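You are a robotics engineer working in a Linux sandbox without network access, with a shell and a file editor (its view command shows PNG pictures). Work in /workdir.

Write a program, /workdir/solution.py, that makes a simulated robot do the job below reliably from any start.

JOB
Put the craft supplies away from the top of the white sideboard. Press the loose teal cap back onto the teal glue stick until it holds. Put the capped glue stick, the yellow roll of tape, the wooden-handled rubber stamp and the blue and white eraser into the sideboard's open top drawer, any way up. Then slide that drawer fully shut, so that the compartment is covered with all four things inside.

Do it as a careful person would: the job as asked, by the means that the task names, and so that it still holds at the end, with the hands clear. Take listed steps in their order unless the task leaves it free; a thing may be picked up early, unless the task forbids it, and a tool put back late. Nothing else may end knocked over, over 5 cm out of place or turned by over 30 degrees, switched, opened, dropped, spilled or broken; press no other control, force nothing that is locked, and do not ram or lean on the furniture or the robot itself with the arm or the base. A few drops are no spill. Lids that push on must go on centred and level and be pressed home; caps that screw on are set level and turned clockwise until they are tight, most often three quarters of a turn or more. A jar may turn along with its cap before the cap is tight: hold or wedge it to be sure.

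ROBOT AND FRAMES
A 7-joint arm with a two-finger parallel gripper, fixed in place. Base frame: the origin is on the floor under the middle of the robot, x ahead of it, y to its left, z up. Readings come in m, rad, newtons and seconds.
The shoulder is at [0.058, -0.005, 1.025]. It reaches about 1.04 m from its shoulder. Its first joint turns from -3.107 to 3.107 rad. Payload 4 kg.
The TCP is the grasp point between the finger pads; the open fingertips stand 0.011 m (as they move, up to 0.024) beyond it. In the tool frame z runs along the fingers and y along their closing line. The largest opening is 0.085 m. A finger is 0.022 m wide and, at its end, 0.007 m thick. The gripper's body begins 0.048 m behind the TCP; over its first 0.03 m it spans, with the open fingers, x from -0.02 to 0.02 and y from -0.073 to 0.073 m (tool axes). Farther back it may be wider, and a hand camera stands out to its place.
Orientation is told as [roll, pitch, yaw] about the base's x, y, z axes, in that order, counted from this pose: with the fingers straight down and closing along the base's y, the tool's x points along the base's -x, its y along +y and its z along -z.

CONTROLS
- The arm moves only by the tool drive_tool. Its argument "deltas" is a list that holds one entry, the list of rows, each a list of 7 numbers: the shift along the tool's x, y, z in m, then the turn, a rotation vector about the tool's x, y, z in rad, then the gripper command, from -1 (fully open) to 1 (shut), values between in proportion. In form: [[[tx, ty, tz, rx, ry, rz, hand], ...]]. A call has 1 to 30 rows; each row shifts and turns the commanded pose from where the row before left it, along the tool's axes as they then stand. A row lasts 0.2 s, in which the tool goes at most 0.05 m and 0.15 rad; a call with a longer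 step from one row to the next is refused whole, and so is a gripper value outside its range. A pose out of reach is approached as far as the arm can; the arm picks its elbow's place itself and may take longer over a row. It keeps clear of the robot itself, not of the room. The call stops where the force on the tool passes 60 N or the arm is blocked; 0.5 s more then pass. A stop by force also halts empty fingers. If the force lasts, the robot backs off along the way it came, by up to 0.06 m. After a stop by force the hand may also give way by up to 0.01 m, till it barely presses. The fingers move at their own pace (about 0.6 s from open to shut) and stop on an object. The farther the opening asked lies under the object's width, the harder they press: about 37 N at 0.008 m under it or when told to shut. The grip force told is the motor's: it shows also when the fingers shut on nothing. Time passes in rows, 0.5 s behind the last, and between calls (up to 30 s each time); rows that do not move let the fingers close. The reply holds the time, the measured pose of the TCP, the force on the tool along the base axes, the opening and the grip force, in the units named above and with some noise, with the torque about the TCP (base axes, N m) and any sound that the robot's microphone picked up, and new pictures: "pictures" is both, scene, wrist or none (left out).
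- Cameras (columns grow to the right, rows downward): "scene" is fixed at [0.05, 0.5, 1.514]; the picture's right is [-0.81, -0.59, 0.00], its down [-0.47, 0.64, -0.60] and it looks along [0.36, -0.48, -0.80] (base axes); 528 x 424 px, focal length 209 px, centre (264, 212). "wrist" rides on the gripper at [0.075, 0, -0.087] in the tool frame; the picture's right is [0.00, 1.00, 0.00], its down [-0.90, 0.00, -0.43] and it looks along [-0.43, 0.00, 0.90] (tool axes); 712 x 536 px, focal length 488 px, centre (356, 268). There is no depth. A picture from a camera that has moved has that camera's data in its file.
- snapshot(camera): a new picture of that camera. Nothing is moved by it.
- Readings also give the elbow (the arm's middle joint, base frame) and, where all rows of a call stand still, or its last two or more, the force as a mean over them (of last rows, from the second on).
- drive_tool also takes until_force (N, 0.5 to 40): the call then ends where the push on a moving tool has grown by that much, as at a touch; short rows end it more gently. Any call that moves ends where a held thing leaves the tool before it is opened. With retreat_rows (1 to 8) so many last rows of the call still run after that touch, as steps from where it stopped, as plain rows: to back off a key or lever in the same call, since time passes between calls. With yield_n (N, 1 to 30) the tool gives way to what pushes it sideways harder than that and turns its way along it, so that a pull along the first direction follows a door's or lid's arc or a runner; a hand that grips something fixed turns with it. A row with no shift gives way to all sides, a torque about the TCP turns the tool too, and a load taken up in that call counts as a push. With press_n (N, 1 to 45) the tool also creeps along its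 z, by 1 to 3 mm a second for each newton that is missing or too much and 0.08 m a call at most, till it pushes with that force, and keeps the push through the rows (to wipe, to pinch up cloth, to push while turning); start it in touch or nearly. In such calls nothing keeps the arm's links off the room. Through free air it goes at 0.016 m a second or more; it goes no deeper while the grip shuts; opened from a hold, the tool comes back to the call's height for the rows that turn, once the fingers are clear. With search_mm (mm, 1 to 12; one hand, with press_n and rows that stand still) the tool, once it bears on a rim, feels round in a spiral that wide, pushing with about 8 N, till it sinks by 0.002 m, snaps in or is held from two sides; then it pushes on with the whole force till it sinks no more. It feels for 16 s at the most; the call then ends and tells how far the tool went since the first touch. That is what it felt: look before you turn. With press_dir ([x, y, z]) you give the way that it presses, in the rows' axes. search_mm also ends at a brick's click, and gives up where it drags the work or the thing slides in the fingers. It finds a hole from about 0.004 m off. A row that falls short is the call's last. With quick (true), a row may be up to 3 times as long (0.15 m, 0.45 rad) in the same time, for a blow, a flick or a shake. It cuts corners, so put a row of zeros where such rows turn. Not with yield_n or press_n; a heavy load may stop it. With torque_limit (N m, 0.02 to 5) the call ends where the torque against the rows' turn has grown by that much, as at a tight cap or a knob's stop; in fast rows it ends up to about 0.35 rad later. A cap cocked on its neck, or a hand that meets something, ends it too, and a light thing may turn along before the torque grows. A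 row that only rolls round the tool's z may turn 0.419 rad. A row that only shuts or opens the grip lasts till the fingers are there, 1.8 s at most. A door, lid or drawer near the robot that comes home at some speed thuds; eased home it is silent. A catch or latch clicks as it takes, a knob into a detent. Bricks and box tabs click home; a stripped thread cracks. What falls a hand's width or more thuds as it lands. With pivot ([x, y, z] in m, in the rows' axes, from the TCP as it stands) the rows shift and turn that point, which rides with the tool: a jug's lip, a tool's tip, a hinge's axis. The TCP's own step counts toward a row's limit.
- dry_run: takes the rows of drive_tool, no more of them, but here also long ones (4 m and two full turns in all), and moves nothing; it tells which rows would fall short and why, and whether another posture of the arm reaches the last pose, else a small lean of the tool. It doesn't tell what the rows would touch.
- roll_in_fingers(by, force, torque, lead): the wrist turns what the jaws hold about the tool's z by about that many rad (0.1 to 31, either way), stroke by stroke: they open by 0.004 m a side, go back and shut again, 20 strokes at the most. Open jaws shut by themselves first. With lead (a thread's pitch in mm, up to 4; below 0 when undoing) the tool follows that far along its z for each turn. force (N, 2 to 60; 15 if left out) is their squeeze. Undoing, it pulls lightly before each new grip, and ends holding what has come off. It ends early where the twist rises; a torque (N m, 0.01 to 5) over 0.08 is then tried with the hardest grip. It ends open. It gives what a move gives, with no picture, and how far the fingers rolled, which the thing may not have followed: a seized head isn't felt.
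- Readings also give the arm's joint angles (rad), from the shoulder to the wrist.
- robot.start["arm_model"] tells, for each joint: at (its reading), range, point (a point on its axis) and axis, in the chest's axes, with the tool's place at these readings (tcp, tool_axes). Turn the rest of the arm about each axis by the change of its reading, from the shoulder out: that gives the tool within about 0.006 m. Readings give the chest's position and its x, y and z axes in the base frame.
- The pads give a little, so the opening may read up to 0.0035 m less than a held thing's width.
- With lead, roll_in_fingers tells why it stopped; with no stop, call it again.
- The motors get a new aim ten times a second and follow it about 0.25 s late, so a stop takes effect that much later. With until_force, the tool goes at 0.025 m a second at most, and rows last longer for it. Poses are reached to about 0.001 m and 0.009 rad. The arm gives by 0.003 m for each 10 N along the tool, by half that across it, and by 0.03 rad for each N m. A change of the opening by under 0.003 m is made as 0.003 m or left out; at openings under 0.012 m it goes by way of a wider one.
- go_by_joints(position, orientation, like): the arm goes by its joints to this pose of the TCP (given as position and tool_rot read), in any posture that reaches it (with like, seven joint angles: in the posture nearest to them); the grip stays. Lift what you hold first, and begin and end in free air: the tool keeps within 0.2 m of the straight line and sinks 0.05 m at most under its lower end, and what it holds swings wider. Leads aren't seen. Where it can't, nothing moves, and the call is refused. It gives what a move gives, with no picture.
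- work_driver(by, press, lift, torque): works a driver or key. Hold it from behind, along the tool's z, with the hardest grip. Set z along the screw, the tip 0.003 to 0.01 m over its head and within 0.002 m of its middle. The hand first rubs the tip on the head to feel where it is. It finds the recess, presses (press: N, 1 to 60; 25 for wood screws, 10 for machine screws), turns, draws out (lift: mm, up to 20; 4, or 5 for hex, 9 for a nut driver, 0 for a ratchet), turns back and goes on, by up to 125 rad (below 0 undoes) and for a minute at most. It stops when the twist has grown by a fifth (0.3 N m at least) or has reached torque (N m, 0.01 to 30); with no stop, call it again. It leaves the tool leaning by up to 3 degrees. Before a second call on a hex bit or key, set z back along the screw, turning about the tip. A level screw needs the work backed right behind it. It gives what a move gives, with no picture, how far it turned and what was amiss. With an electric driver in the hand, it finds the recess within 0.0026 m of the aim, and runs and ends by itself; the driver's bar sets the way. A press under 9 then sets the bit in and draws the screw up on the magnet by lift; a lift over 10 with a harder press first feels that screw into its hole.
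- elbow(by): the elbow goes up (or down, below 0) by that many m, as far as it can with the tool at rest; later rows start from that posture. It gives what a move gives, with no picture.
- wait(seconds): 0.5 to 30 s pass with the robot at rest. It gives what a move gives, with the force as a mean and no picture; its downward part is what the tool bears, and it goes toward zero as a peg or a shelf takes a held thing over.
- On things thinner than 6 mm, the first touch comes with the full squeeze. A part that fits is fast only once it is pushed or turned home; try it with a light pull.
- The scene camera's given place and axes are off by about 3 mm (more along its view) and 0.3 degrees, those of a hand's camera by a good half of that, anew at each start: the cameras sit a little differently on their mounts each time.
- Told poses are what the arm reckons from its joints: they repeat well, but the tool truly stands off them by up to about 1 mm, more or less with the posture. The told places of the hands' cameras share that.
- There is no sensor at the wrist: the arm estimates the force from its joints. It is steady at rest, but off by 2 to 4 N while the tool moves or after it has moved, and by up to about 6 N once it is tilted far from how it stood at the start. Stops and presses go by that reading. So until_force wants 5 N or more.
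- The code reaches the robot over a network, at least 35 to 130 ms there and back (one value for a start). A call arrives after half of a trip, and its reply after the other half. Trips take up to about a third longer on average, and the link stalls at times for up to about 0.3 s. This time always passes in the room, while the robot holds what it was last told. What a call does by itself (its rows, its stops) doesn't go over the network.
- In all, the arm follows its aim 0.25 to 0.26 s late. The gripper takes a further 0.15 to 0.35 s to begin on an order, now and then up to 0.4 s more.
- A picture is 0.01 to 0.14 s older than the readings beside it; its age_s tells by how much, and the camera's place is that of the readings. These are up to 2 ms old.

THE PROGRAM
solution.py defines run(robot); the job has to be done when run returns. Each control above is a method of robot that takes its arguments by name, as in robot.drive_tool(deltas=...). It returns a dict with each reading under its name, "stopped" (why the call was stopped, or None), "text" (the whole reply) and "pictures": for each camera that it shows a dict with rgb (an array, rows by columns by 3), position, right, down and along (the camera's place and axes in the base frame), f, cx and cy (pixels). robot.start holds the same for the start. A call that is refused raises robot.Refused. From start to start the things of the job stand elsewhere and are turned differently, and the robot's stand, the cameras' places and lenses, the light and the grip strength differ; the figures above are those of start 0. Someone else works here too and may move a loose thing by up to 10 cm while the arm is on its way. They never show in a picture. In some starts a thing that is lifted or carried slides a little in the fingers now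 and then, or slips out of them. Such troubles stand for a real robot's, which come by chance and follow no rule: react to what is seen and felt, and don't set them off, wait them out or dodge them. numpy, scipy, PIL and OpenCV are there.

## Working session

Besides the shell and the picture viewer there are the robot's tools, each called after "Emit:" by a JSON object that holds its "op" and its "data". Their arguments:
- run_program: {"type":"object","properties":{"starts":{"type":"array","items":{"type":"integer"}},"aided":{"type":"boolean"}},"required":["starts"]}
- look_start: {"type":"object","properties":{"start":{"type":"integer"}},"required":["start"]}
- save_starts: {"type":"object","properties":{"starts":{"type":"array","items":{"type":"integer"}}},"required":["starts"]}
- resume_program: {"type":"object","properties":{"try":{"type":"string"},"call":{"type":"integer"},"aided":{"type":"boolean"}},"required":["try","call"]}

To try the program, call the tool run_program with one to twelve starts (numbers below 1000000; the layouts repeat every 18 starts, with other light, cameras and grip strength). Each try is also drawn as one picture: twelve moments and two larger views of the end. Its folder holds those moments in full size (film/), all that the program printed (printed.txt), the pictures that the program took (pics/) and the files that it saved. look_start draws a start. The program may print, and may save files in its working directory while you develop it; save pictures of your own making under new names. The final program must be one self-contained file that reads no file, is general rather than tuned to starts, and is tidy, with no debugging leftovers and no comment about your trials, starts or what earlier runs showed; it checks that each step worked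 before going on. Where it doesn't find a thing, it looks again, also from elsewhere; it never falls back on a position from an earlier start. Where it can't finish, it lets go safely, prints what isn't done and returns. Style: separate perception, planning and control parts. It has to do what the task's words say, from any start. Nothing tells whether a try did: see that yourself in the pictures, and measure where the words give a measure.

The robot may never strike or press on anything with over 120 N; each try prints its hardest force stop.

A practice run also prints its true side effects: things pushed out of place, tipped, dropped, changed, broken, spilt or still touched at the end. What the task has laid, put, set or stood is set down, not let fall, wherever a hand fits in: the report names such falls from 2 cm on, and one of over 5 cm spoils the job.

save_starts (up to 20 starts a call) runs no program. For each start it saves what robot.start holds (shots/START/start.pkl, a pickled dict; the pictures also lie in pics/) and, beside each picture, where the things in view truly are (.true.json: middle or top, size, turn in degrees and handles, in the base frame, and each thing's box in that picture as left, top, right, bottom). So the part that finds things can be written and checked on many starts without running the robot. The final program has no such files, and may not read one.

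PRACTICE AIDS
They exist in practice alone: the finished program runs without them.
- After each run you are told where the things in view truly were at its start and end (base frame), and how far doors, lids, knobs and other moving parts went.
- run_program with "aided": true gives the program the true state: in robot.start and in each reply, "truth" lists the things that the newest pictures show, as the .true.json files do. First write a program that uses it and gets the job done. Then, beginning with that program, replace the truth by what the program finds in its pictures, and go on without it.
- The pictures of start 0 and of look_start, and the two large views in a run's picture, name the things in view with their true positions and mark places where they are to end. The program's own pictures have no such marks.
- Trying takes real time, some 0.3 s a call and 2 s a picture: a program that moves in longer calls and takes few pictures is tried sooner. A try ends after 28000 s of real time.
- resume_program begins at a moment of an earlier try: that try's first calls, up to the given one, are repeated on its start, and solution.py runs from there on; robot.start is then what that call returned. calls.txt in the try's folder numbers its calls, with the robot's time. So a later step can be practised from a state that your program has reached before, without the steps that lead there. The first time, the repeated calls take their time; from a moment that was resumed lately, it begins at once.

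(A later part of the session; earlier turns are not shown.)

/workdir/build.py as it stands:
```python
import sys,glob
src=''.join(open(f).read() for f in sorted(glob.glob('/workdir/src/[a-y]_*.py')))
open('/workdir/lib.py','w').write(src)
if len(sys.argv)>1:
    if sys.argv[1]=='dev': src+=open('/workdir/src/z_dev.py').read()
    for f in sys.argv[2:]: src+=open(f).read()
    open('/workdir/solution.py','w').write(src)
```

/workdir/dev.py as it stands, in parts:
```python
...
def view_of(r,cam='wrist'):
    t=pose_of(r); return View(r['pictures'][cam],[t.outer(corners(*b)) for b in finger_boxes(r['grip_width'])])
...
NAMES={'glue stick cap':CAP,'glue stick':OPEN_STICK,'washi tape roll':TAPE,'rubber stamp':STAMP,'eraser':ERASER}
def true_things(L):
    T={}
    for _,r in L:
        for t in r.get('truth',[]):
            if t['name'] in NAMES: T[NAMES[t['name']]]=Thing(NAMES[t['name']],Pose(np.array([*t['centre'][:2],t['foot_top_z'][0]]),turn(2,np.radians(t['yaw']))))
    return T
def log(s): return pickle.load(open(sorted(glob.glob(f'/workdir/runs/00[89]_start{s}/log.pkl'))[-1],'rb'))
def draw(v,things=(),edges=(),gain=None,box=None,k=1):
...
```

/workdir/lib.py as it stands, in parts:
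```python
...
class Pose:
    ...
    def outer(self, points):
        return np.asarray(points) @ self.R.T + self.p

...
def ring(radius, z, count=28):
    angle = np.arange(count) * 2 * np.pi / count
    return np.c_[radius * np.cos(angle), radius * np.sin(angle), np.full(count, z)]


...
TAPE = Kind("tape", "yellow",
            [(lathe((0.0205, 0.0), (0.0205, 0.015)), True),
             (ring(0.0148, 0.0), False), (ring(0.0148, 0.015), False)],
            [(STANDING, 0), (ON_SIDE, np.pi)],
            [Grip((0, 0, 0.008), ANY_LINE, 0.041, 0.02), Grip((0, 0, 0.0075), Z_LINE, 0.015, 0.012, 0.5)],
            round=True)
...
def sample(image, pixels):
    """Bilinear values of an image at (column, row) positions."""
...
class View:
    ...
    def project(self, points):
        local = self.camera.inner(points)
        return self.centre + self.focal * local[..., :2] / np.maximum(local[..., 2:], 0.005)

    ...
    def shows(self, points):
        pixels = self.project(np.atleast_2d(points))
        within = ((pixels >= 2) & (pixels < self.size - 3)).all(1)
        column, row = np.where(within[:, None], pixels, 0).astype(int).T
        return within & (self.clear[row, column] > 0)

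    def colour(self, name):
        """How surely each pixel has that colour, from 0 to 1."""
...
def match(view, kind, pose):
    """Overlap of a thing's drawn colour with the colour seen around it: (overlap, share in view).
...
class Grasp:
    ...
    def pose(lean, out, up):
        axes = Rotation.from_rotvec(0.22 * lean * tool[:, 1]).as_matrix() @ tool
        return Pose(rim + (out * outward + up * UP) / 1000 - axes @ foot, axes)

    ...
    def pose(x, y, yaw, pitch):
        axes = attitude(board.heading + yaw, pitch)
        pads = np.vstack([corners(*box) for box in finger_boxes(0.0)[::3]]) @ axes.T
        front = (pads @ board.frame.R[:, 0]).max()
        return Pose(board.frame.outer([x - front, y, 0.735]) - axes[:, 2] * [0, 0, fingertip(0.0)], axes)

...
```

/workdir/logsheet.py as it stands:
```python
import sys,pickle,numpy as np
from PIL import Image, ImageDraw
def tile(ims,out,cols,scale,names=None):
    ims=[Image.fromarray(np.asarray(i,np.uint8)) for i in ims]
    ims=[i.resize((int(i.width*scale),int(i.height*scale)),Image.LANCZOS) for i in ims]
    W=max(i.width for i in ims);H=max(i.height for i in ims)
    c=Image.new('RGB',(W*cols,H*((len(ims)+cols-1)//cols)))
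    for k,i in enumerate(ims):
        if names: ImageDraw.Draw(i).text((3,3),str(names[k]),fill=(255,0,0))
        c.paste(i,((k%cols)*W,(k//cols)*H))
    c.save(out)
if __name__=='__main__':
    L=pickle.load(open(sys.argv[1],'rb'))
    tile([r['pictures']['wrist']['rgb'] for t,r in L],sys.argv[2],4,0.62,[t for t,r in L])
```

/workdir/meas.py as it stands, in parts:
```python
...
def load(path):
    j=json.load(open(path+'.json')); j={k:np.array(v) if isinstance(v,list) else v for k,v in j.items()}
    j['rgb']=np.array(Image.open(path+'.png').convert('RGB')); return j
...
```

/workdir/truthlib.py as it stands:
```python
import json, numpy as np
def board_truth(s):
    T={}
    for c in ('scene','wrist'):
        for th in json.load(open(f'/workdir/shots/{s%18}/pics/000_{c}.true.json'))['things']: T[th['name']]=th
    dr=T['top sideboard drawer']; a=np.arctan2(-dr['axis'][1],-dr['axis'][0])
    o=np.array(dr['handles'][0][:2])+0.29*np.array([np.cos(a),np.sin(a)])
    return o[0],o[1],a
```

```bash
cd /workdir; cat src/h_arm.py src/i_job.py
```

```text
# ======================================================================================
# Control
# ======================================================================================

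class Stopped(Trouble):
    """A move did not run to its end."""


class Arm:
    """Drives the tool through poses, and keeps track of the pose that it was last told."""
    FAST, CAREFUL, SLOW = 0.04, 0.022, 0.008    # step of one row
    AT_REST = np.diag([-1.0, 1.0, -1.0])        # the tool axes from which readings count

    def __init__(self, robot):
        self.robot, self.reading = robot, robot.start
        self.aim, self.asked = self.pose, WIDE_OPEN
        self.reach = Reach(np.add(robot.start["chest position"], robot.start["arm_model"]["point"][1]))
        self.mount = self.pose.inverse() @ self.view().camera

    @property
    def pose(self):
        turned = Rotation.from_euler("xyz", self.reading["tool_rot"]).as_matrix()
        return Pose(np.array(self.reading["position"], float), turned @ self.AT_REST)

    @property
    def width(self):
        return float(self.reading["grip_width"])

    @property
    def heard(self):
        return str(self.reading.get("heard") or "")

    def near(self, pose, distance, angle):
        miss = self.pose.inverse() @ pose
        return np.linalg.norm(miss.p) < distance and Rotation.from_matrix(miss.R).magnitude() < angle

    def view(self, camera="wrist", held=None, covered=True):
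        """The newest picture of a camera, with the fingers and what they hold marked as in the way."""
        covers = [corners(*box) for box in finger_boxes(self.width)] if covered else []
        covers += [held.pose.outer(held.kind.points)] if held else []
        return View(self.reading["pictures"][camera], [self.pose.outer(body) for body in covers])

    def rows(self, poses):
        hand = float(np.clip(1 - 2 * self.asked / WIDE_OPEN, -1, 1))
        steps = [before.inverse() @ after for before, after in zip([self.aim] + poses, poses)]
        return [[*step.p.tolist(), *Rotation.from_matrix(step.R).as_rotvec().tolist(), hand] for step in steps]

    def drive(self, poses, rest=0, pictures="none", **limits):
        """Goes through the poses and rests for some rows. Tells why it did not get there, if so."""
        poses = poses + [poses[-1] if poses else self.aim] * rest
        while poses:
            batch, poses = poses[:30], poses[30:]
            try:
                self.reading = self.robot.drive_tool(deltas=[self.rows(batch)],
                                                     pictures="none" if poses else pictures, **limits)
            except self.robot.Refused as refusal:
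                raise Stopped(f"a move was refused ({refusal})") from refusal
            if self.reading["stopped"] or not self.near(batch[-1], 0.02, 0.12):
                self.aim = self.pose
                return self.reading["stopped"] or "the arm fell short of a pose"
            self.aim = batch[-1]
        return None

    def go(self, *stops, step=FAST, pictures="none"):
        """Goes through free air by straight lines, and makes sure that it has arrived."""
        for _ in range(3):
            why = self.drive(self.reach.through([self.aim, *stops], step), 2, pictures)
            if why:
                raise Stopped(why)
            if self.near(stops[-1], 0.003, 0.02):
                return
            self.aim, stops = self.pose, stops[-1:]
        if not self.near(stops[-1], 0.008, 0.06):
            raise Stopped("the arm fell short of a pose")

    def swing_to(self, goal):
        """Goes to a pose high in free air, ending with the elbow up and the wrist in mid range."""
        try:
            self.reading = self.robot.go_by_joints(
                position=goal.p.tolist(), orientation=Rotation.from_matrix(goal.R @ self.AT_REST).as_euler("xyz").tolist(),
                like=[self.reach.bearing(goal.p), 0.2, 0.0, 1.6, 0.0, 0.9, 0.0])
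        except self.robot.Refused:
            return False
        self.aim = self.pose
        return self.near(goal, 0.02, 0.12)

    def raise_elbow(self):
        """Brings the elbow back on top if it has swung aside."""
        wrist = self.pose.outer([0, 0, -HAND_LENGTH]) - self.reach.shoulder
        aside = np.cross(UP, wrist) @ (self.reading["elbow"] - self.reach.shoulder) / np.hypot(*wrist[:2])
        if abs(aside) > 0.09:
            with contextlib.suppress(self.robot.Refused):
                self.reading = self.robot.elbow(by=0.25)

    def look(self, held=None):
        why = self.drive([], 1, "wrist")
        if why:
            raise Stopped(why)
        return self.view(held=held)

    def can_do(self, stops):
        """Whether the arm could go through these poses."""
        way = self.reach.through([self.aim, *stops], 0.05)
        way = way[::-max(1, int(np.ceil(len(way) / 28)))][::-1]
        try:
            return not self.robot.dry_run(deltas=[self.rows(way)]).get("would fall short")
        except self.robot.Refused:
            return False

    def set_fingers(self, opening):
        self.asked = opening
        self.drive([], 5)

    def shift(self, by):
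        """Moves slowly by a shift, close to other things."""
        return self.drive(self.reach.between(self.aim, self.aim.shifted(by), self.SLOW))

    def feel(self, by, force):
        """Moves slowly by a shift until something resists. Tells whether something did."""
        return bool(self.drive(self.reach.between(self.aim, self.aim.shifted(by), 0.005), until_force=force))

    def thread(self, legs, point):
        """Leads a point of the tool frame along (poses, gain) legs. After each leg that share of the miss
        is taken off the following ones. Tells whether nothing held the point up."""
        bias = np.zeros(3)
        for poses, gain in legs:
            if self.drive([pose.shifted(-bias) for pose in poses], 2):
                return False
            miss = self.pose.outer(point) - poses[-1].outer(point)
            if gain < 1 and miss[2] > 0.0018:
                return False
            bias += gain * miss
        return True


# ======================================================================================
# The job
# ======================================================================================

class Missing(Trouble):
    """A thing is nowhere to be seen."""


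class Job:
    TRIES = 8

    def __init__(self, robot):
        self.arm = Arm(robot)
        self.reach = self.arm.reach
        self.board, self.clutter = None, {}
        self.things = {}                        # where each kind was last seen or put
        self.held, self.held_width = None, 0.0  # what is in the fingers, in the tool frame
        self.placed = set()                     # the kinds that were set down in the drawer
        self.capped = self.shut = False

    # ---- Looking ---------------------------------------------------------------------

    @property
    def kinds(self):
        return ([STICK] if self.capped else [CAP, OPEN_STICK]) + [TAPE, STAMP, ERASER]

    @property
    def loose_kinds(self):
        return [kind for kind in self.kinds if not (self.held and self.held.kind is kind)]

    @property
    def surroundings(self):
        return Surroundings(self.board, list(self.clutter.values()), list(self.things.values()))

    def in_drawer(self, kind):
        return kind in self.things and self.board.level(self.things[kind]) < self.board.TOP

    def viewpoint(self, x, y, z, distance, pitch):
        target = self.board.frame.outer([x, y, z])
        return viewpoint(target, self.board.heading, distance, pitch, self.arm.mount, self.reach)

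    def look_from(self, pose):
        self.travel(pose, pictures="wrist")
        return self.arm.view(held=self.held)

    def find_sideboard(self):
        """Guesses its place from all pictures so far and checks the guess from above the drawer."""
        arm = self.arm
        views = [arm.view("scene"), arm.view()]
        for aside in (0, 0, 0.7, -0.7, 0, 1.4, -1.4, 0):
            self.board = guess_sideboard(views)[0]
            pose = lookout(self.viewpoint(-0.1, 0, 0.75, 0.5, 0.55), aside, self.reach)
            with contextlib.suppress(Stopped):
                if not arm.swing_to(pose):
                    arm.go(pose)
            views.append(arm.look())
            self.board, plainness = max((fit_sideboard(views[2:], guess) for guess in guess_sideboard(views)[:3]),
                                        key=lambda fit: fit[1])
            if plainness > 0.35:
                return views[-1]
        raise Missing("the sideboard and its open drawer were not found")

    def survey(self, shift=0.0, drawer_view=None):
        """Looks over the whole top, and finds what is on it."""
        sides = np.array([0.15, -0.08, -0.31]) + shift
        if self.board.frame.inner(self.arm.pose.p)[1] < sides[1]:
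            sides = sides[::-1]
        views = [self.look_from(self.viewpoint(0.13, y, self.board.TOP, 0.43, 0.75 - 2 * abs(shift))) for y in sides]
        if drawer_view:
            views.append(drawer_view)
            self.board = fit_sideboard(views, self.board)[0]
            self.clutter["drawer"] = Clutter.in_drawer(views, self.board)
        wanted = [kind for kind in self.loose_kinds if not self.in_drawer(kind)]
        found = find_all(views, wanted, self.board.TOP, lambda point: self.board.over_top(point, -0.02))
        self.things = {kind: thing for kind, thing in self.things.items() if self.in_drawer(kind)}
        self.things.update({thing.kind: thing for thing in found})
        self.clutter["top"] = Clutter.on_top(views, self.board, found)

    def inspect_drawer(self, shift=0.0):
        """Looks into the drawer and notes which of the supplies are in it."""
        board = self.board
        views = [self.look_from(self.viewpoint(x, y + shift, board.FLOOR, 0.46, pitch))
                 for x, y, pitch in ((-0.1, 0.07, 0.45), (-0.06, -0.07, 0.6))]
        for view in views:
            view.cover(board.frame.outer(corners((0, -0.4, board.TOP), (0.3, 0.4, board.TOP))))
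        wanted = [kind for kind in self.loose_kinds if self.in_drawer(kind) or kind not in self.things]
        found = find_all(views, wanted, board.FLOOR, board.over_drawer)
        self.things = {kind: thing for kind, thing in self.things.items() if kind not in wanted}
        self.things.update({thing.kind: thing for thing in found})

    def locate(self, *kinds):
        """The place of the first known kind. What is missing is sought on the top and in the drawer."""
        looks = [(self.survey, 0.0), (self.inspect_drawer, 0.0), (self.survey, 0.12), (self.survey, -0.1),
                 (self.inspect_drawer, 0.07), (self.inspect_drawer, -0.07)]
        if not self.board.over_top(self.arm.pose.p):
            looks[:2] = looks[1::-1]
        while not any(kind in self.things for kind in kinds):
            if not looks:
                raise Missing(f"the {kinds[0].name} was not found")
            look, shift = looks.pop(0)
            look(shift)
        return next(self.things[kind] for kind in kinds if kind in self.things)

    def refresh(self, view, wanted):
        """Finds again in a close view what lies nearby, since things may have been moved.
        Gives the wanted kind, if the view shows it."""
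        for kind in sorted(self.things, key=lambda other: other is not wanted):
            old = self.things[kind]
            if kind is wanted or np.linalg.norm(old.middle - view.camera.p) < 0.35:
                new = find([view], kind, self.board.level(old), lambda point: np.linalg.norm(point - old.middle) < 0.13,
                           [thing for thing in self.things.values() if thing is not old])
                if new and (kind is wanted or new.likeness > 0.62 and np.linalg.norm(new.middle - old.middle) > 0.01):
                    self.things[kind] = new
                elif kind is wanted:
                    del self.things[kind]
        return self.things.get(wanted)

    # ---- Moving things ---------------------------------------------------------------

    def route(self, goal):
        points = hand_points(max(self.arm.width, self.arm.asked), self.held)
        return plan_route(self.arm.aim, goal, points, self.reach, self.surroundings, bool(self.held))[1:]

    def travel(self, goal, pictures="none"):
        try:
            self.arm.go(*self.route(goal), step=Arm.CAREFUL if self.held else Arm.FAST, pictures=pictures)
        finally:
            self.check_hold()

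    def check_hold(self):
        if self.held and ("left the tool" in (self.arm.reading["stopped"] or "") or self.arm.width < 0.5 * self.held_width):
            name, self.held = self.held.kind.name, None
            raise Trouble(f"the {name} slipped out of the fingers")

    def choose_grasp(self, thing, purpose):
        for grasp in plan_grasps(thing, self.reach, self.surroundings, purpose):
            if self.arm.can_do(self.route(grasp.hover) + [grasp.pose]):
                return grasp
        del self.things[thing.kind]
        raise Trouble(f"the {thing.kind.name} is out of reach")

    def pick(self, kind, purpose=lambda pose: 0.0):
        """Takes a thing, after a close look at it. The fingers end shut on it, at its place."""
        arm, thing = self.arm, self.locate(kind)
        arm.asked = WIDE_OPEN
        arm.raise_elbow()
        grasp = self.choose_grasp(thing, purpose)
        for _ in range(4):
            before, thing = thing, self.refresh(self.look_from(grasp.hover), kind)
            if not thing:
                raise Trouble(f"the {kind.name} is not where it was")
            grasp = self.choose_grasp(thing, lambda pose: purpose(pose) + 0.3 * np.linalg.norm(pose.R - arm.aim.R))
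            if np.linalg.norm(thing.middle - before.middle) < 0.012:
                break
        arm.asked = grasp.opening
        self.travel(grasp.hover)
        del self.things[kind]
        halfway = grasp.pose.shifted(0.5 * (grasp.hover.p - grasp.pose.p))
        arm.go(halfway, step=Arm.CAREFUL)
        if arm.feel(grasp.pose.p - halfway.p, 8) and not arm.near(grasp.pose, 0.004, 0.05):
            raise Trouble(f"the fingers met something on their way to the {kind.name}")
        arm.set_fingers(0.0)
        if not -0.007 < arm.width - grasp.width < 0.004:
            raise Trouble(f"the fingers did not close on the {kind.name} as they should")
        in_hand = arm.pose.inverse() @ thing.pose
        off_middle = (arm.pose.inner(thing.middle) - grasp.pose.inner(thing.middle))[1]
        self.held, self.held_width = Thing(kind, in_hand.shifted([0, -off_middle, 0])), arm.width

    def set_down(self, spots, tilts=(0.0,), purpose=lambda pose: 0.0):
        """Lowers the held thing onto the best of the spots until it rests, and lets go."""
        arm = self.arm
        poses = plan_set_downs(self.held, self.held_width, arm.aim, spots, self.reach, self.surroundings, tilts, purpose)
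        pose = next((p for p in poses if arm.can_do(self.route(p))), None)
        if not pose:
            raise Trouble(f"there is no room to put the {self.held.kind.name} down")
        self.travel(pose.shifted(0.03 * UP))
        self.lower(pose.p[2])
        self.let_go()

    def lower(self, height):
        """Goes down until the held thing rests, which it should with the TCP at that height."""
        arm = self.arm
        for _ in range(4):
            before = arm.pose.p[2]
            arm.feel(UP * (height - 0.012 - before), 6)
            self.check_hold()
            if arm.pose.p[2] < height + 0.004 or before - arm.pose.p[2] < 0.002:
                return

    def let_go(self):
        """Opens the fingers and rises into free air."""
        arm = self.arm
        if self.held:
            self.things[self.held.kind] = Thing(self.held.kind, arm.pose @ self.held.pose)
        self.held, arm.aim = None, arm.pose
        arm.set_fingers(min(arm.width + 0.02, WIDE_OPEN))
        arm.shift(0.04 * UP)
        arm.go(arm.aim.shifted(max(self.board.TOP + 0.11 - arm.aim.p[2], 0.03) * UP))
        arm.raise_elbow()

    def stow(self, kind):
        """Sets a thing down in the drawer. One that has fallen into it is laid anew, if the hand fits in."""
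        if not self.held:
            thing = self.locate(kind)
            if self.in_drawer(kind):
                grasps = [] if kind in self.placed else plan_grasps(thing, self.reach, self.surroundings)
                self.placed.add(kind)
                if not grasps or grasps[0].crowding > 2.0:
                    return
            self.pick(kind)
        flat = np.ptp((self.arm.pose @ self.held.pose).outer(kind.points)[:, 2]) < 0.03
        self.set_down(drawer_spots(self.board, self.arm.pose.p), (0.0, -0.15, -0.3) if flat else (0.0,))
        self.placed.add(kind)

    # ---- The cap ---------------------------------------------------------------------

    def cap_stick(self):
        if self.held:
            self.set_down(top_spots(self.board, self.arm.pose.p))
        stick = self.locate(OPEN_STICK)
        self.pick(CAP, lambda pose: capping_cost(pose, stick, self.reach))
        for aside in (0.0, 0.0005, -0.0005):
            tool, rim = self.measure_fit()
            foot = self.held.pose.p
            if self.arm.thread(plan_hooking(tool, foot, rim + aside * tool[:, 1]), foot) and self.press_cap(rim):
                return
            self.check_hold()
            self.arm.shift(0.03 * UP)
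        raise Trouble("the cap did not go onto the stick")

    def measure_fit(self):
        """Measures the stick, and the cap between the pads, in two close views. Goes to just over the stick.
        Gives the tool axes that hold the cap level and the middle of the neck's rim."""
        arm = self.arm
        for _ in range(3):
            stick = self.locate(OPEN_STICK)
            tool = level_tool(self.held.pose, self.reach.bearing(stick.pose.p))
            views = []
            for pose in stick_viewpoints(stick, tool, self.held.pose, arm.pose):
                views.append((self.look_from(pose), arm.view(covered=False)))
            rim = neck_rim([view for view, _ in views], stick.pose)
            if rim is not None:
                break
            del self.things[OPEN_STICK]
        else:
            raise Trouble("the stick's neck could not be measured")
        stick.pose = Pose(np.array([*rim[:2], stick.pose.p[2]]), np.eye(3))
        cap = fit_held_cap([view for _, view in views], arm.mount, self.held.pose)
        change = self.held.pose.inverse() @ cap
        if np.hypot(*change.p[:2]) > 0.005 or abs(change.p[2]) > 0.008 or change.R[2, 2] < np.cos(0.12):
            raise Trouble("the cap has shifted in the fingers")
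        self.held.pose = cap
        tool = level_tool(cap, self.reach.bearing(rim))
        self.travel(Pose(rim + 0.024 * UP - tool @ cap.p, tool))
        return tool, rim

    def press_cap(self, rim):
        """Presses the seated cap home, harder each time. Tells whether it went; then the hand holds the stick."""
        arm = self.arm
        for force in (18, 26, 34):
            met = arm.feel(-0.022 * UP, force)
            self.check_hold()
            snapped, tool = "snap" in arm.heard, arm.pose
            home = met and abs(tool.outer(self.held.pose.p)[2] - rim[2] + NECK_TOP - CAP_HOME) < 0.002
            if snapped or home and force == 34:
                self.held, self.capped = Thing(STICK, tool.inverse() @ self.things.pop(OPEN_STICK).pose), True
                arm.shift(0.015 * UP)
                return True
            if not met:
                break
            arm.shift(0.003 * UP)
        return False

    # ---- The drawer ------------------------------------------------------------------

    def check_drawer(self):
        """Looks that all four things are in the drawer, and fetches what turns out not to be."""
        self.inspect_drawer()
        for kind in self.placed - set(self.things):
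            with contextlib.suppress(Missing):
                self.persist(self.stow, kind)

    def shut_drawer(self):
        arm, board, inward = self.arm, self.board, self.board.frame.R[:, 0]
        arm.asked = 0.0
        arm.raise_elbow()
        way = next((w for w in plan_pushes(board, self.reach) if arm.can_do(self.route(w[0]) + w[1:])), None)
        if not way:
            raise Trouble("the drawer's front is out of reach")
        self.travel(way[0])
        why = arm.drive(self.reach.through(way[:-1], Arm.SLOW))
        for force in () if why else (15, 25):
            met = arm.feel(way[-1].p - arm.aim.p + 0.02 * inward, force)
            left = (way[-1].p - arm.pose.p) @ inward
            self.shut = met and left < (0.015 if "click" in arm.heard else 0.008 if force == 25 else -np.inf)
            if self.shut:
                break
            arm.shift(-0.005 * inward)
        arm.shift(-0.05 * inward)
        if not self.shut:
            raise Trouble("the drawer did not go home")
        arm.drive(self.reach.between(arm.aim, arm.aim.shifted(0.15 * UP), Arm.CAREFUL))

    # ---- All of it -------------------------------------------------------------------

    def persist(self, step, *arguments):
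        """Does a step, and after any trouble clears the hand and does it again."""
        for tries_left in reversed(range(self.TRIES)):
            try:
                return step(*arguments)
            except Trouble as trouble:
                if isinstance(trouble, Missing) or not tries_left:
                    raise
                print(f"Trying again: {trouble}.")
                with contextlib.suppress(Trouble):
                    self.arm.raise_elbow() if self.held else self.let_go()

    def give_up(self):
        """Sets down what is held, wherever the hand is, and moves the hand clear."""
        arm, board = self.arm, self.board
        if self.held:
            with contextlib.suppress(Trouble):
                self.set_down(top_spots(board, arm.pose.p) if board.over_top(arm.pose.p) else drawer_spots(board, arm.pose.p))
        with contextlib.suppress(Trouble):
            if self.held:
                self.lower(board.FLOOR)
            self.let_go()

    def undone(self):
        steps = [] if self.capped else ["the cap is not on the glue stick"]
        steps += [f"the {kind.name} is not in the drawer" for kind in (STICK, TAPE, STAMP, ERASER) if kind not in self.placed]
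        return steps + ([] if self.shut else ["the drawer is not shut"])

    def run(self):
        try:
            self.persist(self.survey, 0.0, self.find_sideboard())
            self.persist(self.cap_stick)
            for kind in self.kinds:
                with contextlib.suppress(Missing):
                    self.persist(self.stow, kind)
            self.persist(self.check_drawer)
            self.persist(self.shut_drawer)
        except Trouble as trouble:
            print(f"Giving up: {trouble}.")
            if self.things or self.held:
                self.give_up()
        print("Not done: " + "; ".join(self.undone()) + "." if self.undone() else "All done.")


def run(robot):
    Job(robot).run()
```

```bash
cd /workdir; cat src/d_board.py src/z_dev.py t10.py dev.py pics.py
```

```text
def climb(score, start, steps, rounds=200):
    """Local maximum of a score, as (score, place)."""
    start = np.asarray(start, float)
    found = minimize(lambda x: -score(start + x * steps), np.zeros(len(start)), method="Nelder-Mead",
                     options={"initial_simplex": np.vstack([np.zeros(len(start)), np.eye(len(start))]),
                              "xatol": 0.03, "fatol": 1.0, "maxfev": rounds})
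    return -found.fun, start + found.x * steps


def rays_hit_box(origins, rays, low, high):
    near, far = (np.float32(low) - origins) / rays, (np.float32(high) - origins) / rays
    return np.maximum(np.minimum(near, far).max(1), 0) < np.maximum(near, far).min(1)


def outline_score(views, spacing):
    """Scores a sideboard by how its outline parts white furniture from the wooden floor."""
    origins, rays, shares = [], [], []
    for view in views:
        step = round(spacing * view.size[0] / 528)
        wood = ramp(view.chroma[..., 0] - view.chroma[..., 1], 0.15, 0.35)
        white = (1 - wood) * ramp(view.light, 0.2, 0.37)
        share = cv2.blur(np.dstack([wood, white]) * view.clear[..., None], (step, step))
        pixels = np.mgrid[step // 2:view.size[0]:step, step // 2:view.size[1]:step].reshape(2, -1).T
        pixels = pixels[view.rays(pixels)[:, 2] < -0.05]
        origins.append(np.tile(view.camera.p, (len(pixels), 1)))
        rays.append(view.rays(pixels))
        shares.append(share[pixels[:, 1], pixels[:, 0]])
    origins, rays = np.vstack(origins).astype(np.float32), np.vstack(rays).astype(np.float32)
    wood, white = np.vstack(shares).T

    def score(numbers):
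        board = Sideboard.at(*numbers)
        axes = board.frame.R.astype(np.float32)
        eye, ray = (origins - board.frame.p.astype(np.float32)) @ axes, rays @ axes + np.float32(1e-9)
        body = rays_hit_box(eye, ray, (board.FACE, -board.HALF_LENGTH, 0),
                            (board.DEPTH, board.HALF_LENGTH, board.TOP))
        drawer = rays_hit_box(eye, ray, (board.panel, -0.235, board.PANEL_FOOT), (0.1, 0.235, 0.77))
        on_floor = eye - ray * (eye[:, 2:] / ray[:, 2:])
        on_top = eye - ray * ((eye[:, 2:] - board.TOP) / ray[:, 2:])
        top = body & (on_top[:, 0] > 0.06) & (np.abs(on_top[:, 1]) < board.HALF_LENGTH)
        floor = (on_floor[:, 0] < board.DEPTH) & (on_floor[:, 0] > -1.3) & (np.abs(on_floor[:, 1]) < 0.9)
        return float(np.where(body | drawer, 0.5 * white - np.where(top, 0.3, 1.5) * wood,
                              floor * (wood - 0.8 * white)).mean())
    return score


def guess_sideboard(views):
    """Rough places of the sideboard, the likeliest first."""
    grid = list(itertools.product(np.radians(np.arange(-120, 121, 10)), (-0.5, -0.6, -0.7, -0.8),
                                  np.arange(-0.6, 0.61, 0.1), [0.25]))
    grid.sort(key=outline_score(views, 18), reverse=True)
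    score = outline_score(views, 9)
    found = [climb(score, start, np.array([0.08, 0.05, 0.06, 0.05]), 150) for start in grid[:5]]
    return [Sideboard.at(*numbers) for _, numbers in sorted(found, key=lambda pair: -pair[0])]


def mean_sharpness(views, edge, pose, blur):
    sharp, seen = np.hstack([view.sharpness(edge, pose, blur) for view in views])
    return float(sharp.sum() / (seen.sum() + 0.1 * len(edge[0])))


def front_edge_score(views, board, blur):
    return mean_sharpness(views, line((0, -0.6, board.TOP), (0, 0.6, board.TOP), 80), board.frame, blur)


def panel_score(views, board, blur):
    edges = [line((x, -board.HALF_PANEL, board.PANEL_TOP), (x, board.HALF_PANEL, board.PANEL_TOP), 30)
             for x in (board.panel, board.panel + board.PANEL_THICKNESS)]
    return mean_sharpness(views, joined(*edges), board.frame, blur)


def knob_score(views, board):
    """How well the two black door knobs beside the drawer show where they should."""
    disc = np.vstack([ring(0.003, 0, 4), ring(0.008, 0, 8)])
    total = 0.0
    for knob in board.frame.outer(board.DOOR_KNOBS):
        contrasts = [0.0]
        for view in views:
            if view.shows(knob)[0]:
                inner, outer = (sample(view.light, view.project(knob + points @ view.camera.R.T))
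                                for points in (disc, ring(0.026, 0, 12)))
                contrasts.append(1 - inner.mean() / (np.percentile(outer, 40) + 0.02))
        total += max(contrasts) / 2
    return total


def fit_sideboard(views, guess):
    """Settles a guess on the top's front edge, the door knobs and the drawer's front panel.
    Gives the sideboard and how plainly the weakest of the three showed."""
    def changed(board, heading=0.0, x=0.0, y=0.0, opening=0.0):
        frame = board.frame @ Pose(np.array([x, y, 0.0]), turn(2, heading))
        return Sideboard(frame, float(np.clip(board.opening + opening, 0.0, 0.36)))

    def whole(board, blur):
        return (2 * front_edge_score(views, board, blur) + panel_score(views, board, blur)
                + knob_score(views, board))

    fronts = [changed(guess, heading, x) for heading in np.arange(-0.1, 0.101, 0.008)
              for x in np.arange(-0.07, 0.071, 0.004)]
    fronts.sort(key=lambda board: -front_edge_score(views, board, 2.0))
    choices = []
    for board in fronts[:8]:
        board = max((changed(board, y=y) for y in np.arange(-0.1, 0.101, 0.005)),
                    key=lambda other: knob_score(views, other))
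        choices.append(max((changed(board, opening=more) for more in np.arange(-0.1, 0.101, 0.003)),
                           key=lambda other: panel_score(views, other, 2.0)))
    board = max(choices, key=lambda other: whole(other, 2.0))
    _, change = climb(lambda x: whole(changed(board, *x), 1.5), np.zeros(4), np.array([0.005, 0.002, 0.004, 0.002]))
    board = changed(board, *change)
    return board, min(front_edge_score(views, board, 1.5), panel_score(views, board, 1.5), knob_score(views, board))


# ---- development logging ----
import pickle as _pickle, sys as _sys, time as _time, traceback as _tb
np.set_printoptions(suppress=True,linewidth=200,precision=4)
_NAMES=('glue stick cap','glue stick','washi tape roll','rubber stamp','eraser'); _LOG=[]; _F=open('trace.txt','w'); _STATE={'n':0}
def _say(*a): print(*a,file=_F,flush=True)
def _short(x):
    if isinstance(x,Thing): return f"<{x.kind.name} {np.round(x.middle,4).tolist()} up{x.pose.R[2,2]:.2f} L{x.likeness:.2f}>"
    if isinstance(x,Kind): return x.name
    if isinstance(x,Pose): return f"<{np.round(x.p,4).tolist()} {np.round(attitude_angles(x.R),2).tolist()}>"
    if isinstance(x,Sideboard): return f"<board {np.round(x.numbers,3).tolist()}>"
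    if isinstance(x,Grasp): return f"<grasp {_short(x.pose)} {x.width} {x.opening:.3f}>"
    if isinstance(x,(tuple,list)): return '['+' '.join(_short(y) for y in x[:2])+(' ..' if len(x)>2 else '')+']'
    if isinstance(x,np.ndarray): return str(np.round(x,4).tolist()) if x.size<7 else 'arr'
    if isinstance(x,(float,np.floating)): return f"{x:.4g}"
    if isinstance(x,(str,int,bool,np.bool_)) or x is None: return str(x)
    return '_'
def _traced(f,name,args=True):
    def g(*a,**k):
        if args: _say(f">{name}",' '.join(_short(x) for x in a))
        try: r=f(*a,**k)
        except Exception as e: _say(f"!{name} {type(e).__name__} {e}"); raise
        if r is not None or not args: _say(f"={name}",_short(r))
        return r
    return g
for _n in ('find','fit_sideboard','fit_rims','plan_grasps','plan_set_downs','fit_held_cap','cap_is_inverted'):
    if _n in globals(): globals()[_n]=_traced(globals()[_n],_n,False)
for _n,_f in list(vars(Job).items()):
    if callable(_f) and not _n.startswith('_') and _n not in ('in_drawer','undone','viewpoint','route','check_hold','look_from','persist','travel','in_hand'): setattr(Job,_n,_traced(_f,_n))
_drive=Arm.thread
def _thread(self,legs,point):
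    r=_drive(self,legs,point); _say('note thread',r,np.round((self.pose.outer(point)-legs[-1][0][-1].outer(point))*1e3,1)); return r
Arm.thread=_thread
Arm.can_do=_traced(Arm.can_do,'can_do',False)
class _Robot:
    def __init__(s,r): s._r=r; s.start=r.start; s.Refused=r.Refused; _LOG.append(('start',r.start))
    def __getattr__(s,n):
        def f(**k):
            r=getattr(s._r,n)(**k); _STATE['n']+=1
            if n=='dry_run':
                if r.get('would fall short'): _say('  dry',r['text'][:200].replace('\n',' '))
            elif 'position' in r:
                _say(f"  #{_STATE['n']} {n if n!='drive_tool' else len(k['deltas'][0])} t{r['time']} p{r['position']} w{r['grip_width']} F{r.get('mean force',r['wrist_force'])} q{np.round(r['joint angles'],1).tolist()}",*[f"{a}={b}" for a,b in k.items() if a not in('deltas','pictures')],('STOP:'+r['stopped'].split(':',1)[-1][:70]) if r['stopped'] else '',('HEARD:'+str(r['heard'])) if r.get('heard') else '',f"g{r['grasp_force']}",f"PIC{len(_LOG)}" if r.get('pictures') else '')
                extra=[l for l in r['text'].split('\n') if not l.startswith(('time','position','tool_rot','wrist_force','mean force','torque','grip_w','grasp_f','joint','elbow','chest','heard','picture','scene','wrist'))]
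                if extra and not (r['stopped'] and extra==[r['stopped']]): _say('  TEXT',' | '.join(extra)[:260])
            for t in r.get('truth',[]):
                if t['name'] in _NAMES and r.get('pictures'):
                    old=_STATE.get(t['name']); _STATE[t['name']]=t
                    if old and np.linalg.norm(np.subtract(old['centre'],t['centre']))>.003 and np.linalg.norm(np.subtract(t['centre'],r['position']))>.05: _say('  TRUTH',t['name'],old['centre'],'->',t['centre'],'tilt',t['tilt'])
            if r.get('pictures'): _LOG.append((_STATE['n'],r))
            return r
        return f
_run=run
def run(robot):
    try: _run(_Robot(robot))
    except Exception: _say(_tb.format_exc()); print(_tb.format_exc()[-400:])
    finally: _pickle.dump(_LOG,open('log.pkl','wb'))
from dev import *
import multiprocessing as mp
lib.LIKE_ENOUGH=0.0
def one(run):
    L=pickle.load(open(f'runs/{run}/log.pkl','rb')); s=int(run.split('start')[1])%18; b=true_board(s); out=[run]
    T=true_things(L[:5]); V=[view_of(r) for _,r in L[1:5]]
    for k,t in T.items():
        oth=[o for o in T.values() if o is not t]
        a=find(V,k,0.8,lambda p:b.over_top(p,-0.02),oth)
        f=find(V,k,0.8,lambda p:b.over_top(p,-0.02) and np.linalg.norm(p-t.middle)>0.06,oth)
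        out.append(f"{k.name[:4]} {a.likeness:.2f}({np.linalg.norm(a.middle-t.middle)*1e3:.0f})/"+(f"{f.likeness:.2f}"+(str(np.round(b.frame.inner(f.middle)[:2],2)) if f.likeness>.35 else '') if f else '-'))
    V=[view_of(r) for _,r in L[-2:]]
    for v in V: v.cover(b.frame.outer(corners((0, -0.4, .8), (0.3, 0.4, .8))))
    T=true_things(L); out.append('| drawer')
    for k in (STICK,CAP,TAPE,STAMP,ERASER):
        t=T[OPEN_STICK if k in(STICK,CAP) else k]
        a=find(V,k,b.FLOOR,b.over_drawer)
        f=find(V,k,b.FLOOR,lambda p:b.over_drawer(p) and np.linalg.norm((p-t.middle)[:2])>0.07)
        out.append(f"{k.name[:4]} {a.likeness if a else 0:.2f}/{f.likeness if f else 0:.2f}")
    return ' '.join(out)
with mp.Pool(2) as p:
    for o in p.imap(one,sys.argv[1:]): print(o)
import pickle,sys,glob,time,os
sys.path.insert(0,'/workdir')
from lib import *
import lib
from truthlib import board_truth
from logsheet import tile
np.set_printoptions(suppress=True,linewidth=200,precision=4)
def pose_of(r): return Pose(np.array(r['position']),Rotation.from_euler('xyz',r['tool_rot']).as_matrix()@np.diag([-1.,1,-1]))
def view_of(r,cam='wrist'):
    t=pose_of(r); return View(r['pictures'][cam],[t.outer(corners(*b)) for b in finger_boxes(r['grip_width'])])
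def true_board(s):
    x,y,a=board_truth(s); return Sideboard(Pose(np.array([x,y,0]),turn(2,a)),0.28)
NAMES={'glue stick cap':CAP,'glue stick':OPEN_STICK,'washi tape roll':TAPE,'rubber stamp':STAMP,'eraser':ERASER}
def true_things(L):
    T={}
    for _,r in L:
        for t in r.get('truth',[]):
            if t['name'] in NAMES: T[NAMES[t['name']]]=Thing(NAMES[t['name']],Pose(np.array([*t['centre'][:2],t['foot_top_z'][0]]),turn(2,np.radians(t['yaw']))))
    return T
def log(s): return pickle.load(open(sorted(glob.glob(f'/workdir/runs/00[89]_start{s}/log.pkl'))[-1],'rb'))
def draw(v,things=(),edges=(),gain=None,box=None,k=1):
    im=v.rgb*(gain or 225/np.percentile(v.rgb,98)); x0,y0,x1,y1=box or (0,0,*v.size)
    im=np.clip(im,0,255).astype(np.uint8); im=np.pad(im,((400,400),(400,400),(0,0)))[y0+400:y1+400,x0+400:x1+400]
    im=cv2.resize(im,None,fx=k,fy=k,interpolation=cv2.INTER_CUBIC)
    f=lambda P:np.round(np.clip((v.project(P)-[x0,y0]+.5)*k-.5,-9000,9000)*16).astype(np.int32)
    for t in things:
        for P,c in t.kind.parts: cv2.polylines(im,[cv2.convexHull(f(t.pose.outer(P)))],True,(255,0,0) if c else (255,0,255),1,cv2.LINE_AA,4)
    for P in edges:
        for q in f(P): cv2.circle(im,tuple(map(int,q)),12,(255,0,0),-1,cv2.LINE_AA,4)
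    return im
from dev import *
L=pickle.load(open(f'runs/{sys.argv[1]}/log.pkl','rb')); idx=[int(a) for a in sys.argv[2:]] or range(len(L))
n=len(idx); cols=min(n,2 if n<=4 else 3 if n<=6 else 4 if n<=12 else 6)
tile([draw(view_of(L[i][1])) for i in idx],'v/a.png',cols,min(1,1700/712/cols),[f'{i} #{L[i][0]}' for i in idx])
```

```bash
cd /workdir; python build.py; python pics.py 017_start15 1 2 3 4; grep -E "^=find|^>survey" runs/017_start15/trace.txt | head -12; python - <<'E'
from dev import *
L=pickle.load(open('runs/017_start15/log.pkl','rb'))
for i in range(6):
    print(i,[(t['name'][:8],t['centre']) for t in L[i][1].get('truth',[]) if t['name'] in NAMES])
T=true_things(L[:5]); V=[view_of(r) for _,r in L[1:5]]
print([match(v,TAPE,T[TAPE].pose) for v in V])
E
```

```text
=find_sideboard _
>survey _ 0 _
=find <cap [0.1792, -0.6759, 0.812] up1.00 L0.82>
=find <open glue stick [0.2719, -0.6796, 0.8418] up1.00 L0.61>
=find <open glue stick [0.1803, -0.675, 0.8418] up1.00 L0.69>
=find None
=find None
=find <stamp [0.1527, -0.7365, 0.839] up1.00 L0.87>
=find <eraser [0.0365, -0.8467, 0.806] up1.00 L0.73>
=find <cap [0.1797, -0.6774, 0.812] up1.00 L0.92>
=find <open glue stick [0.2732, -0.6807, 0.8418] up1.00 L0.50>
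=find <stamp [0.152, -0.7377, 0.839] up1.00 L0.91>
0 [('glue sti', [0.271, -0.683, 0.842]), ('washi ta', [0.334, -0.608, 0.807]), ('rubber s', [0.151, -0.741, 0.839]), ('eraser', [0.035, -0.85, 0.806])]
1 [('glue sti', [0.271, -0.683, 0.842]), ('washi ta', [0.334, -0.608, 0.807]), ('rubber s', [0.151, -0.741, 0.839]), ('eraser', [0.035, -0.85, 0.806]), ('glue sti', [0.178, -0.68, 0.812])]
2 [('glue sti', [0.271, -0.683, 0.842]), ('washi ta', [0.334, -0.608, 0.807]), ('rubber s', [0.151, -0.741, 0.839]), ('eraser', [0.035, -0.85, 0.806]), ('glue sti', [0.178, -0.68, 0.812])]
3 [('glue sti', [0.271, -0.683, 0.842]), ('washi ta', [0.334, -0.608, 0.807]), ('rubber s', [0.151, -0.741, 0.839]), ('eraser', [0.035, -0.85, 0.806]), ('glue sti', [0.178, -0.68, 0.812])]
4 [('glue sti', [0.271, -0.683, 0.842]), ('washi ta', [0.334, -0.608, 0.807]), ('rubber s', [0.151, -0.741, 0.839]), ('eraser', [0.035, -0.85, 0.806]), ('glue sti', [0.178, -0.68, 0.812])]
5 [('glue sti', [0.271, -0.683, 0.842]), ('washi ta', [0.334, -0.608, 0.807]), ('rubber s', [0.151, -0.741, 0.839]), ('eraser', [0.035, -0.85, 0.806]), ('glue sti', [0.178, -0.68, 0.812])]
[(np.float64(0.4598681323641463), 0.9989327641408752), (np.float64(0.39974878483787973), 0.8091042584434655), (np.float64(0.38847195639737475), 0.9991749174917491), (np.float64(0.0), 0.0)]
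```

View /workdir/v/a.png

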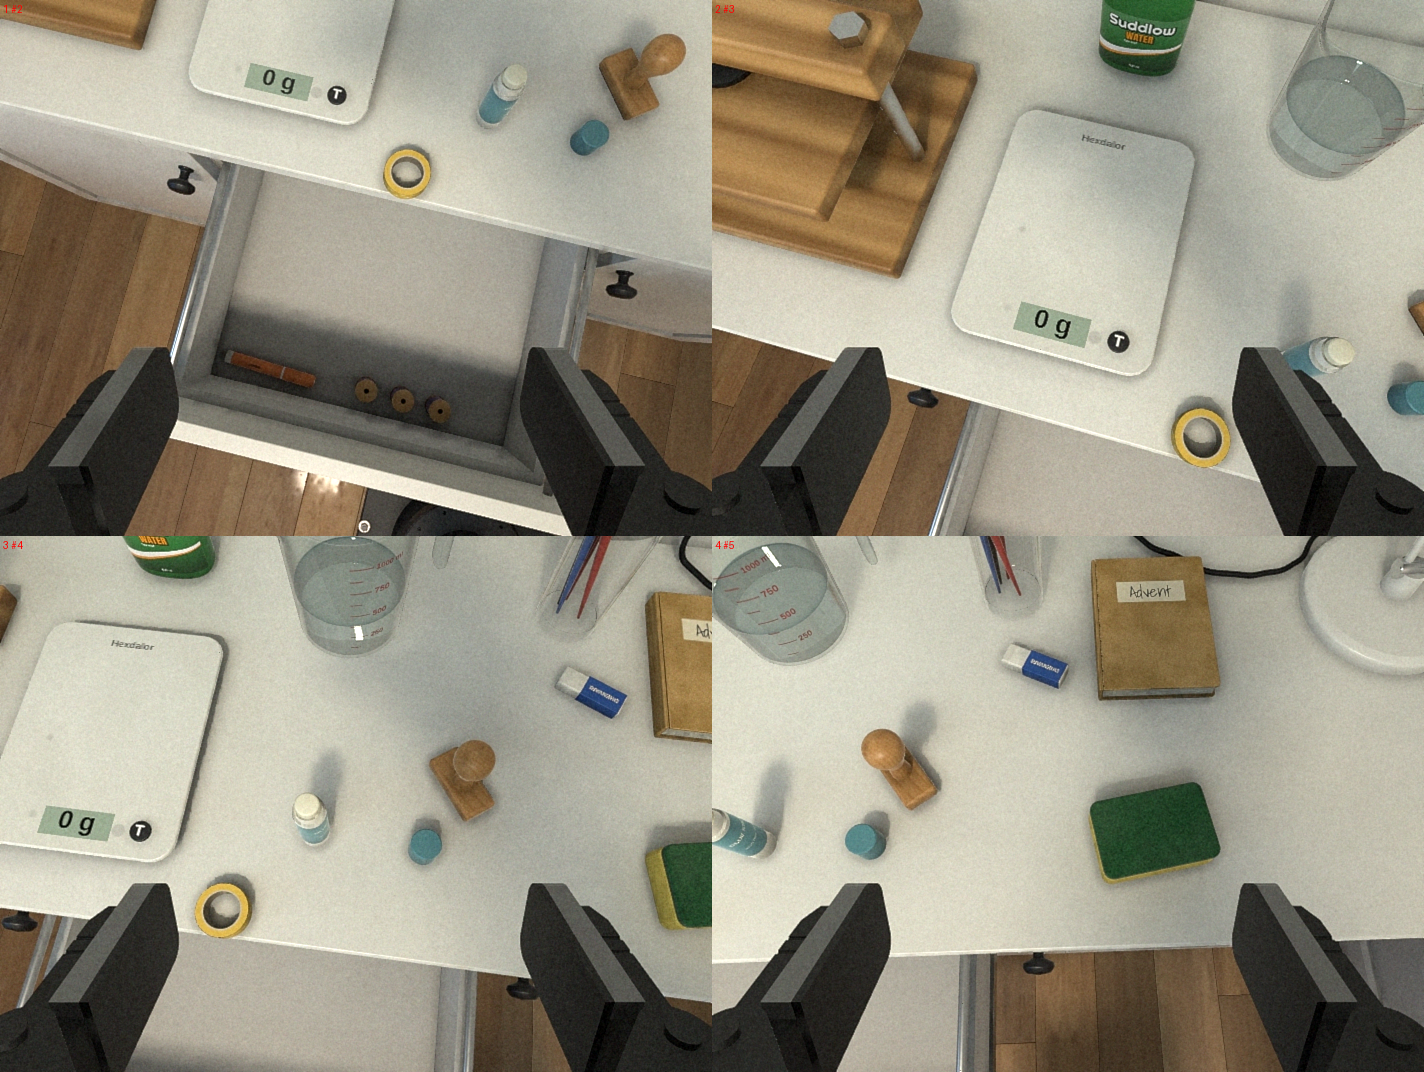

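```bash
cd /workdir; cat > t11.py <<'E'
from dev import *
ims=[];lab=[]
for run in sys.argv[1:]:
    L=pickle.load(open(f'runs/{run}/log.pkl','rb'))
    T=true_things(L[:5]); t=T[TAPE]
    for i in (1,2,3,4):
        v=view_of(L[i][1])
        if not v.shows(t.middle)[0]: continue
        c=np.round(v.project(t.middle)).astype(int); box=(c[0]-40,c[1]-40,c[0]+40,c[1]+40)
        im=draw(v,[t],box=box,k=3)
        m=np.pad(v.colour('yellow'),400)[box[1]+400:box[3]+400,box[0]+400:box[2]+400]
        m=cv2.resize((np.dstack([m]*3)*255).astype(np.uint8),None,fx=3,fy=3,interpolation=0)
        P=t.pose.outer(ring(0.0178,0.015)); ch=sample(v.chroma,v.project(P))
        ims.append(np.hstack([im,m])); lab.append(f"{run} {i} {match(v,TAPE,t.pose)[0]:.2f}")
        print(run,i,np.percentile(np.arctan2(ch[:,1],ch[:,0]),[10,50,90]),np.percentile(np.linalg.norm(ch,axis=1),[10,50,90]))
tile(ims,'v/a.png',3,1,lab)
E
python t11.py 017_start15 017_start2 017_start6 017_start10
```

```text
017_start15 1 [-1.3208 -1.2643 -1.1331] [0.1894 0.3513 0.6628]
017_start15 2 [-1.3397 -1.293  -1.1792] [0.1717 0.3432 0.6716]
017_start15 3 [-1.3197 -1.267  -1.1509] [0.1978 0.3844 0.6729]
017_start2 3 [-1.305  -1.1936 -1.0229] [0.0416 0.1444 0.5535]
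017_start2 4 [-1.3078 -1.2774 -1.1962] [0.293  0.4552 0.6001]
017_start6 2 [-1.3613 -1.3495 -1.2644] [0.2526 0.6047 0.6619]
017_start6 3 [-1.3536 -1.3415 -1.2252] [0.217  0.6169 0.6572]
017_start6 4 [-1.373  -1.3505 -1.2354] [0.1738 0.5523 0.663 ]
017_start10 1 [-1.3407 -1.329  -1.221 ] [0.1555 0.5028 0.6618]
017_start10 2 [-1.3558 -1.3105 -1.1671] [0.1302 0.4265 0.6573]
```

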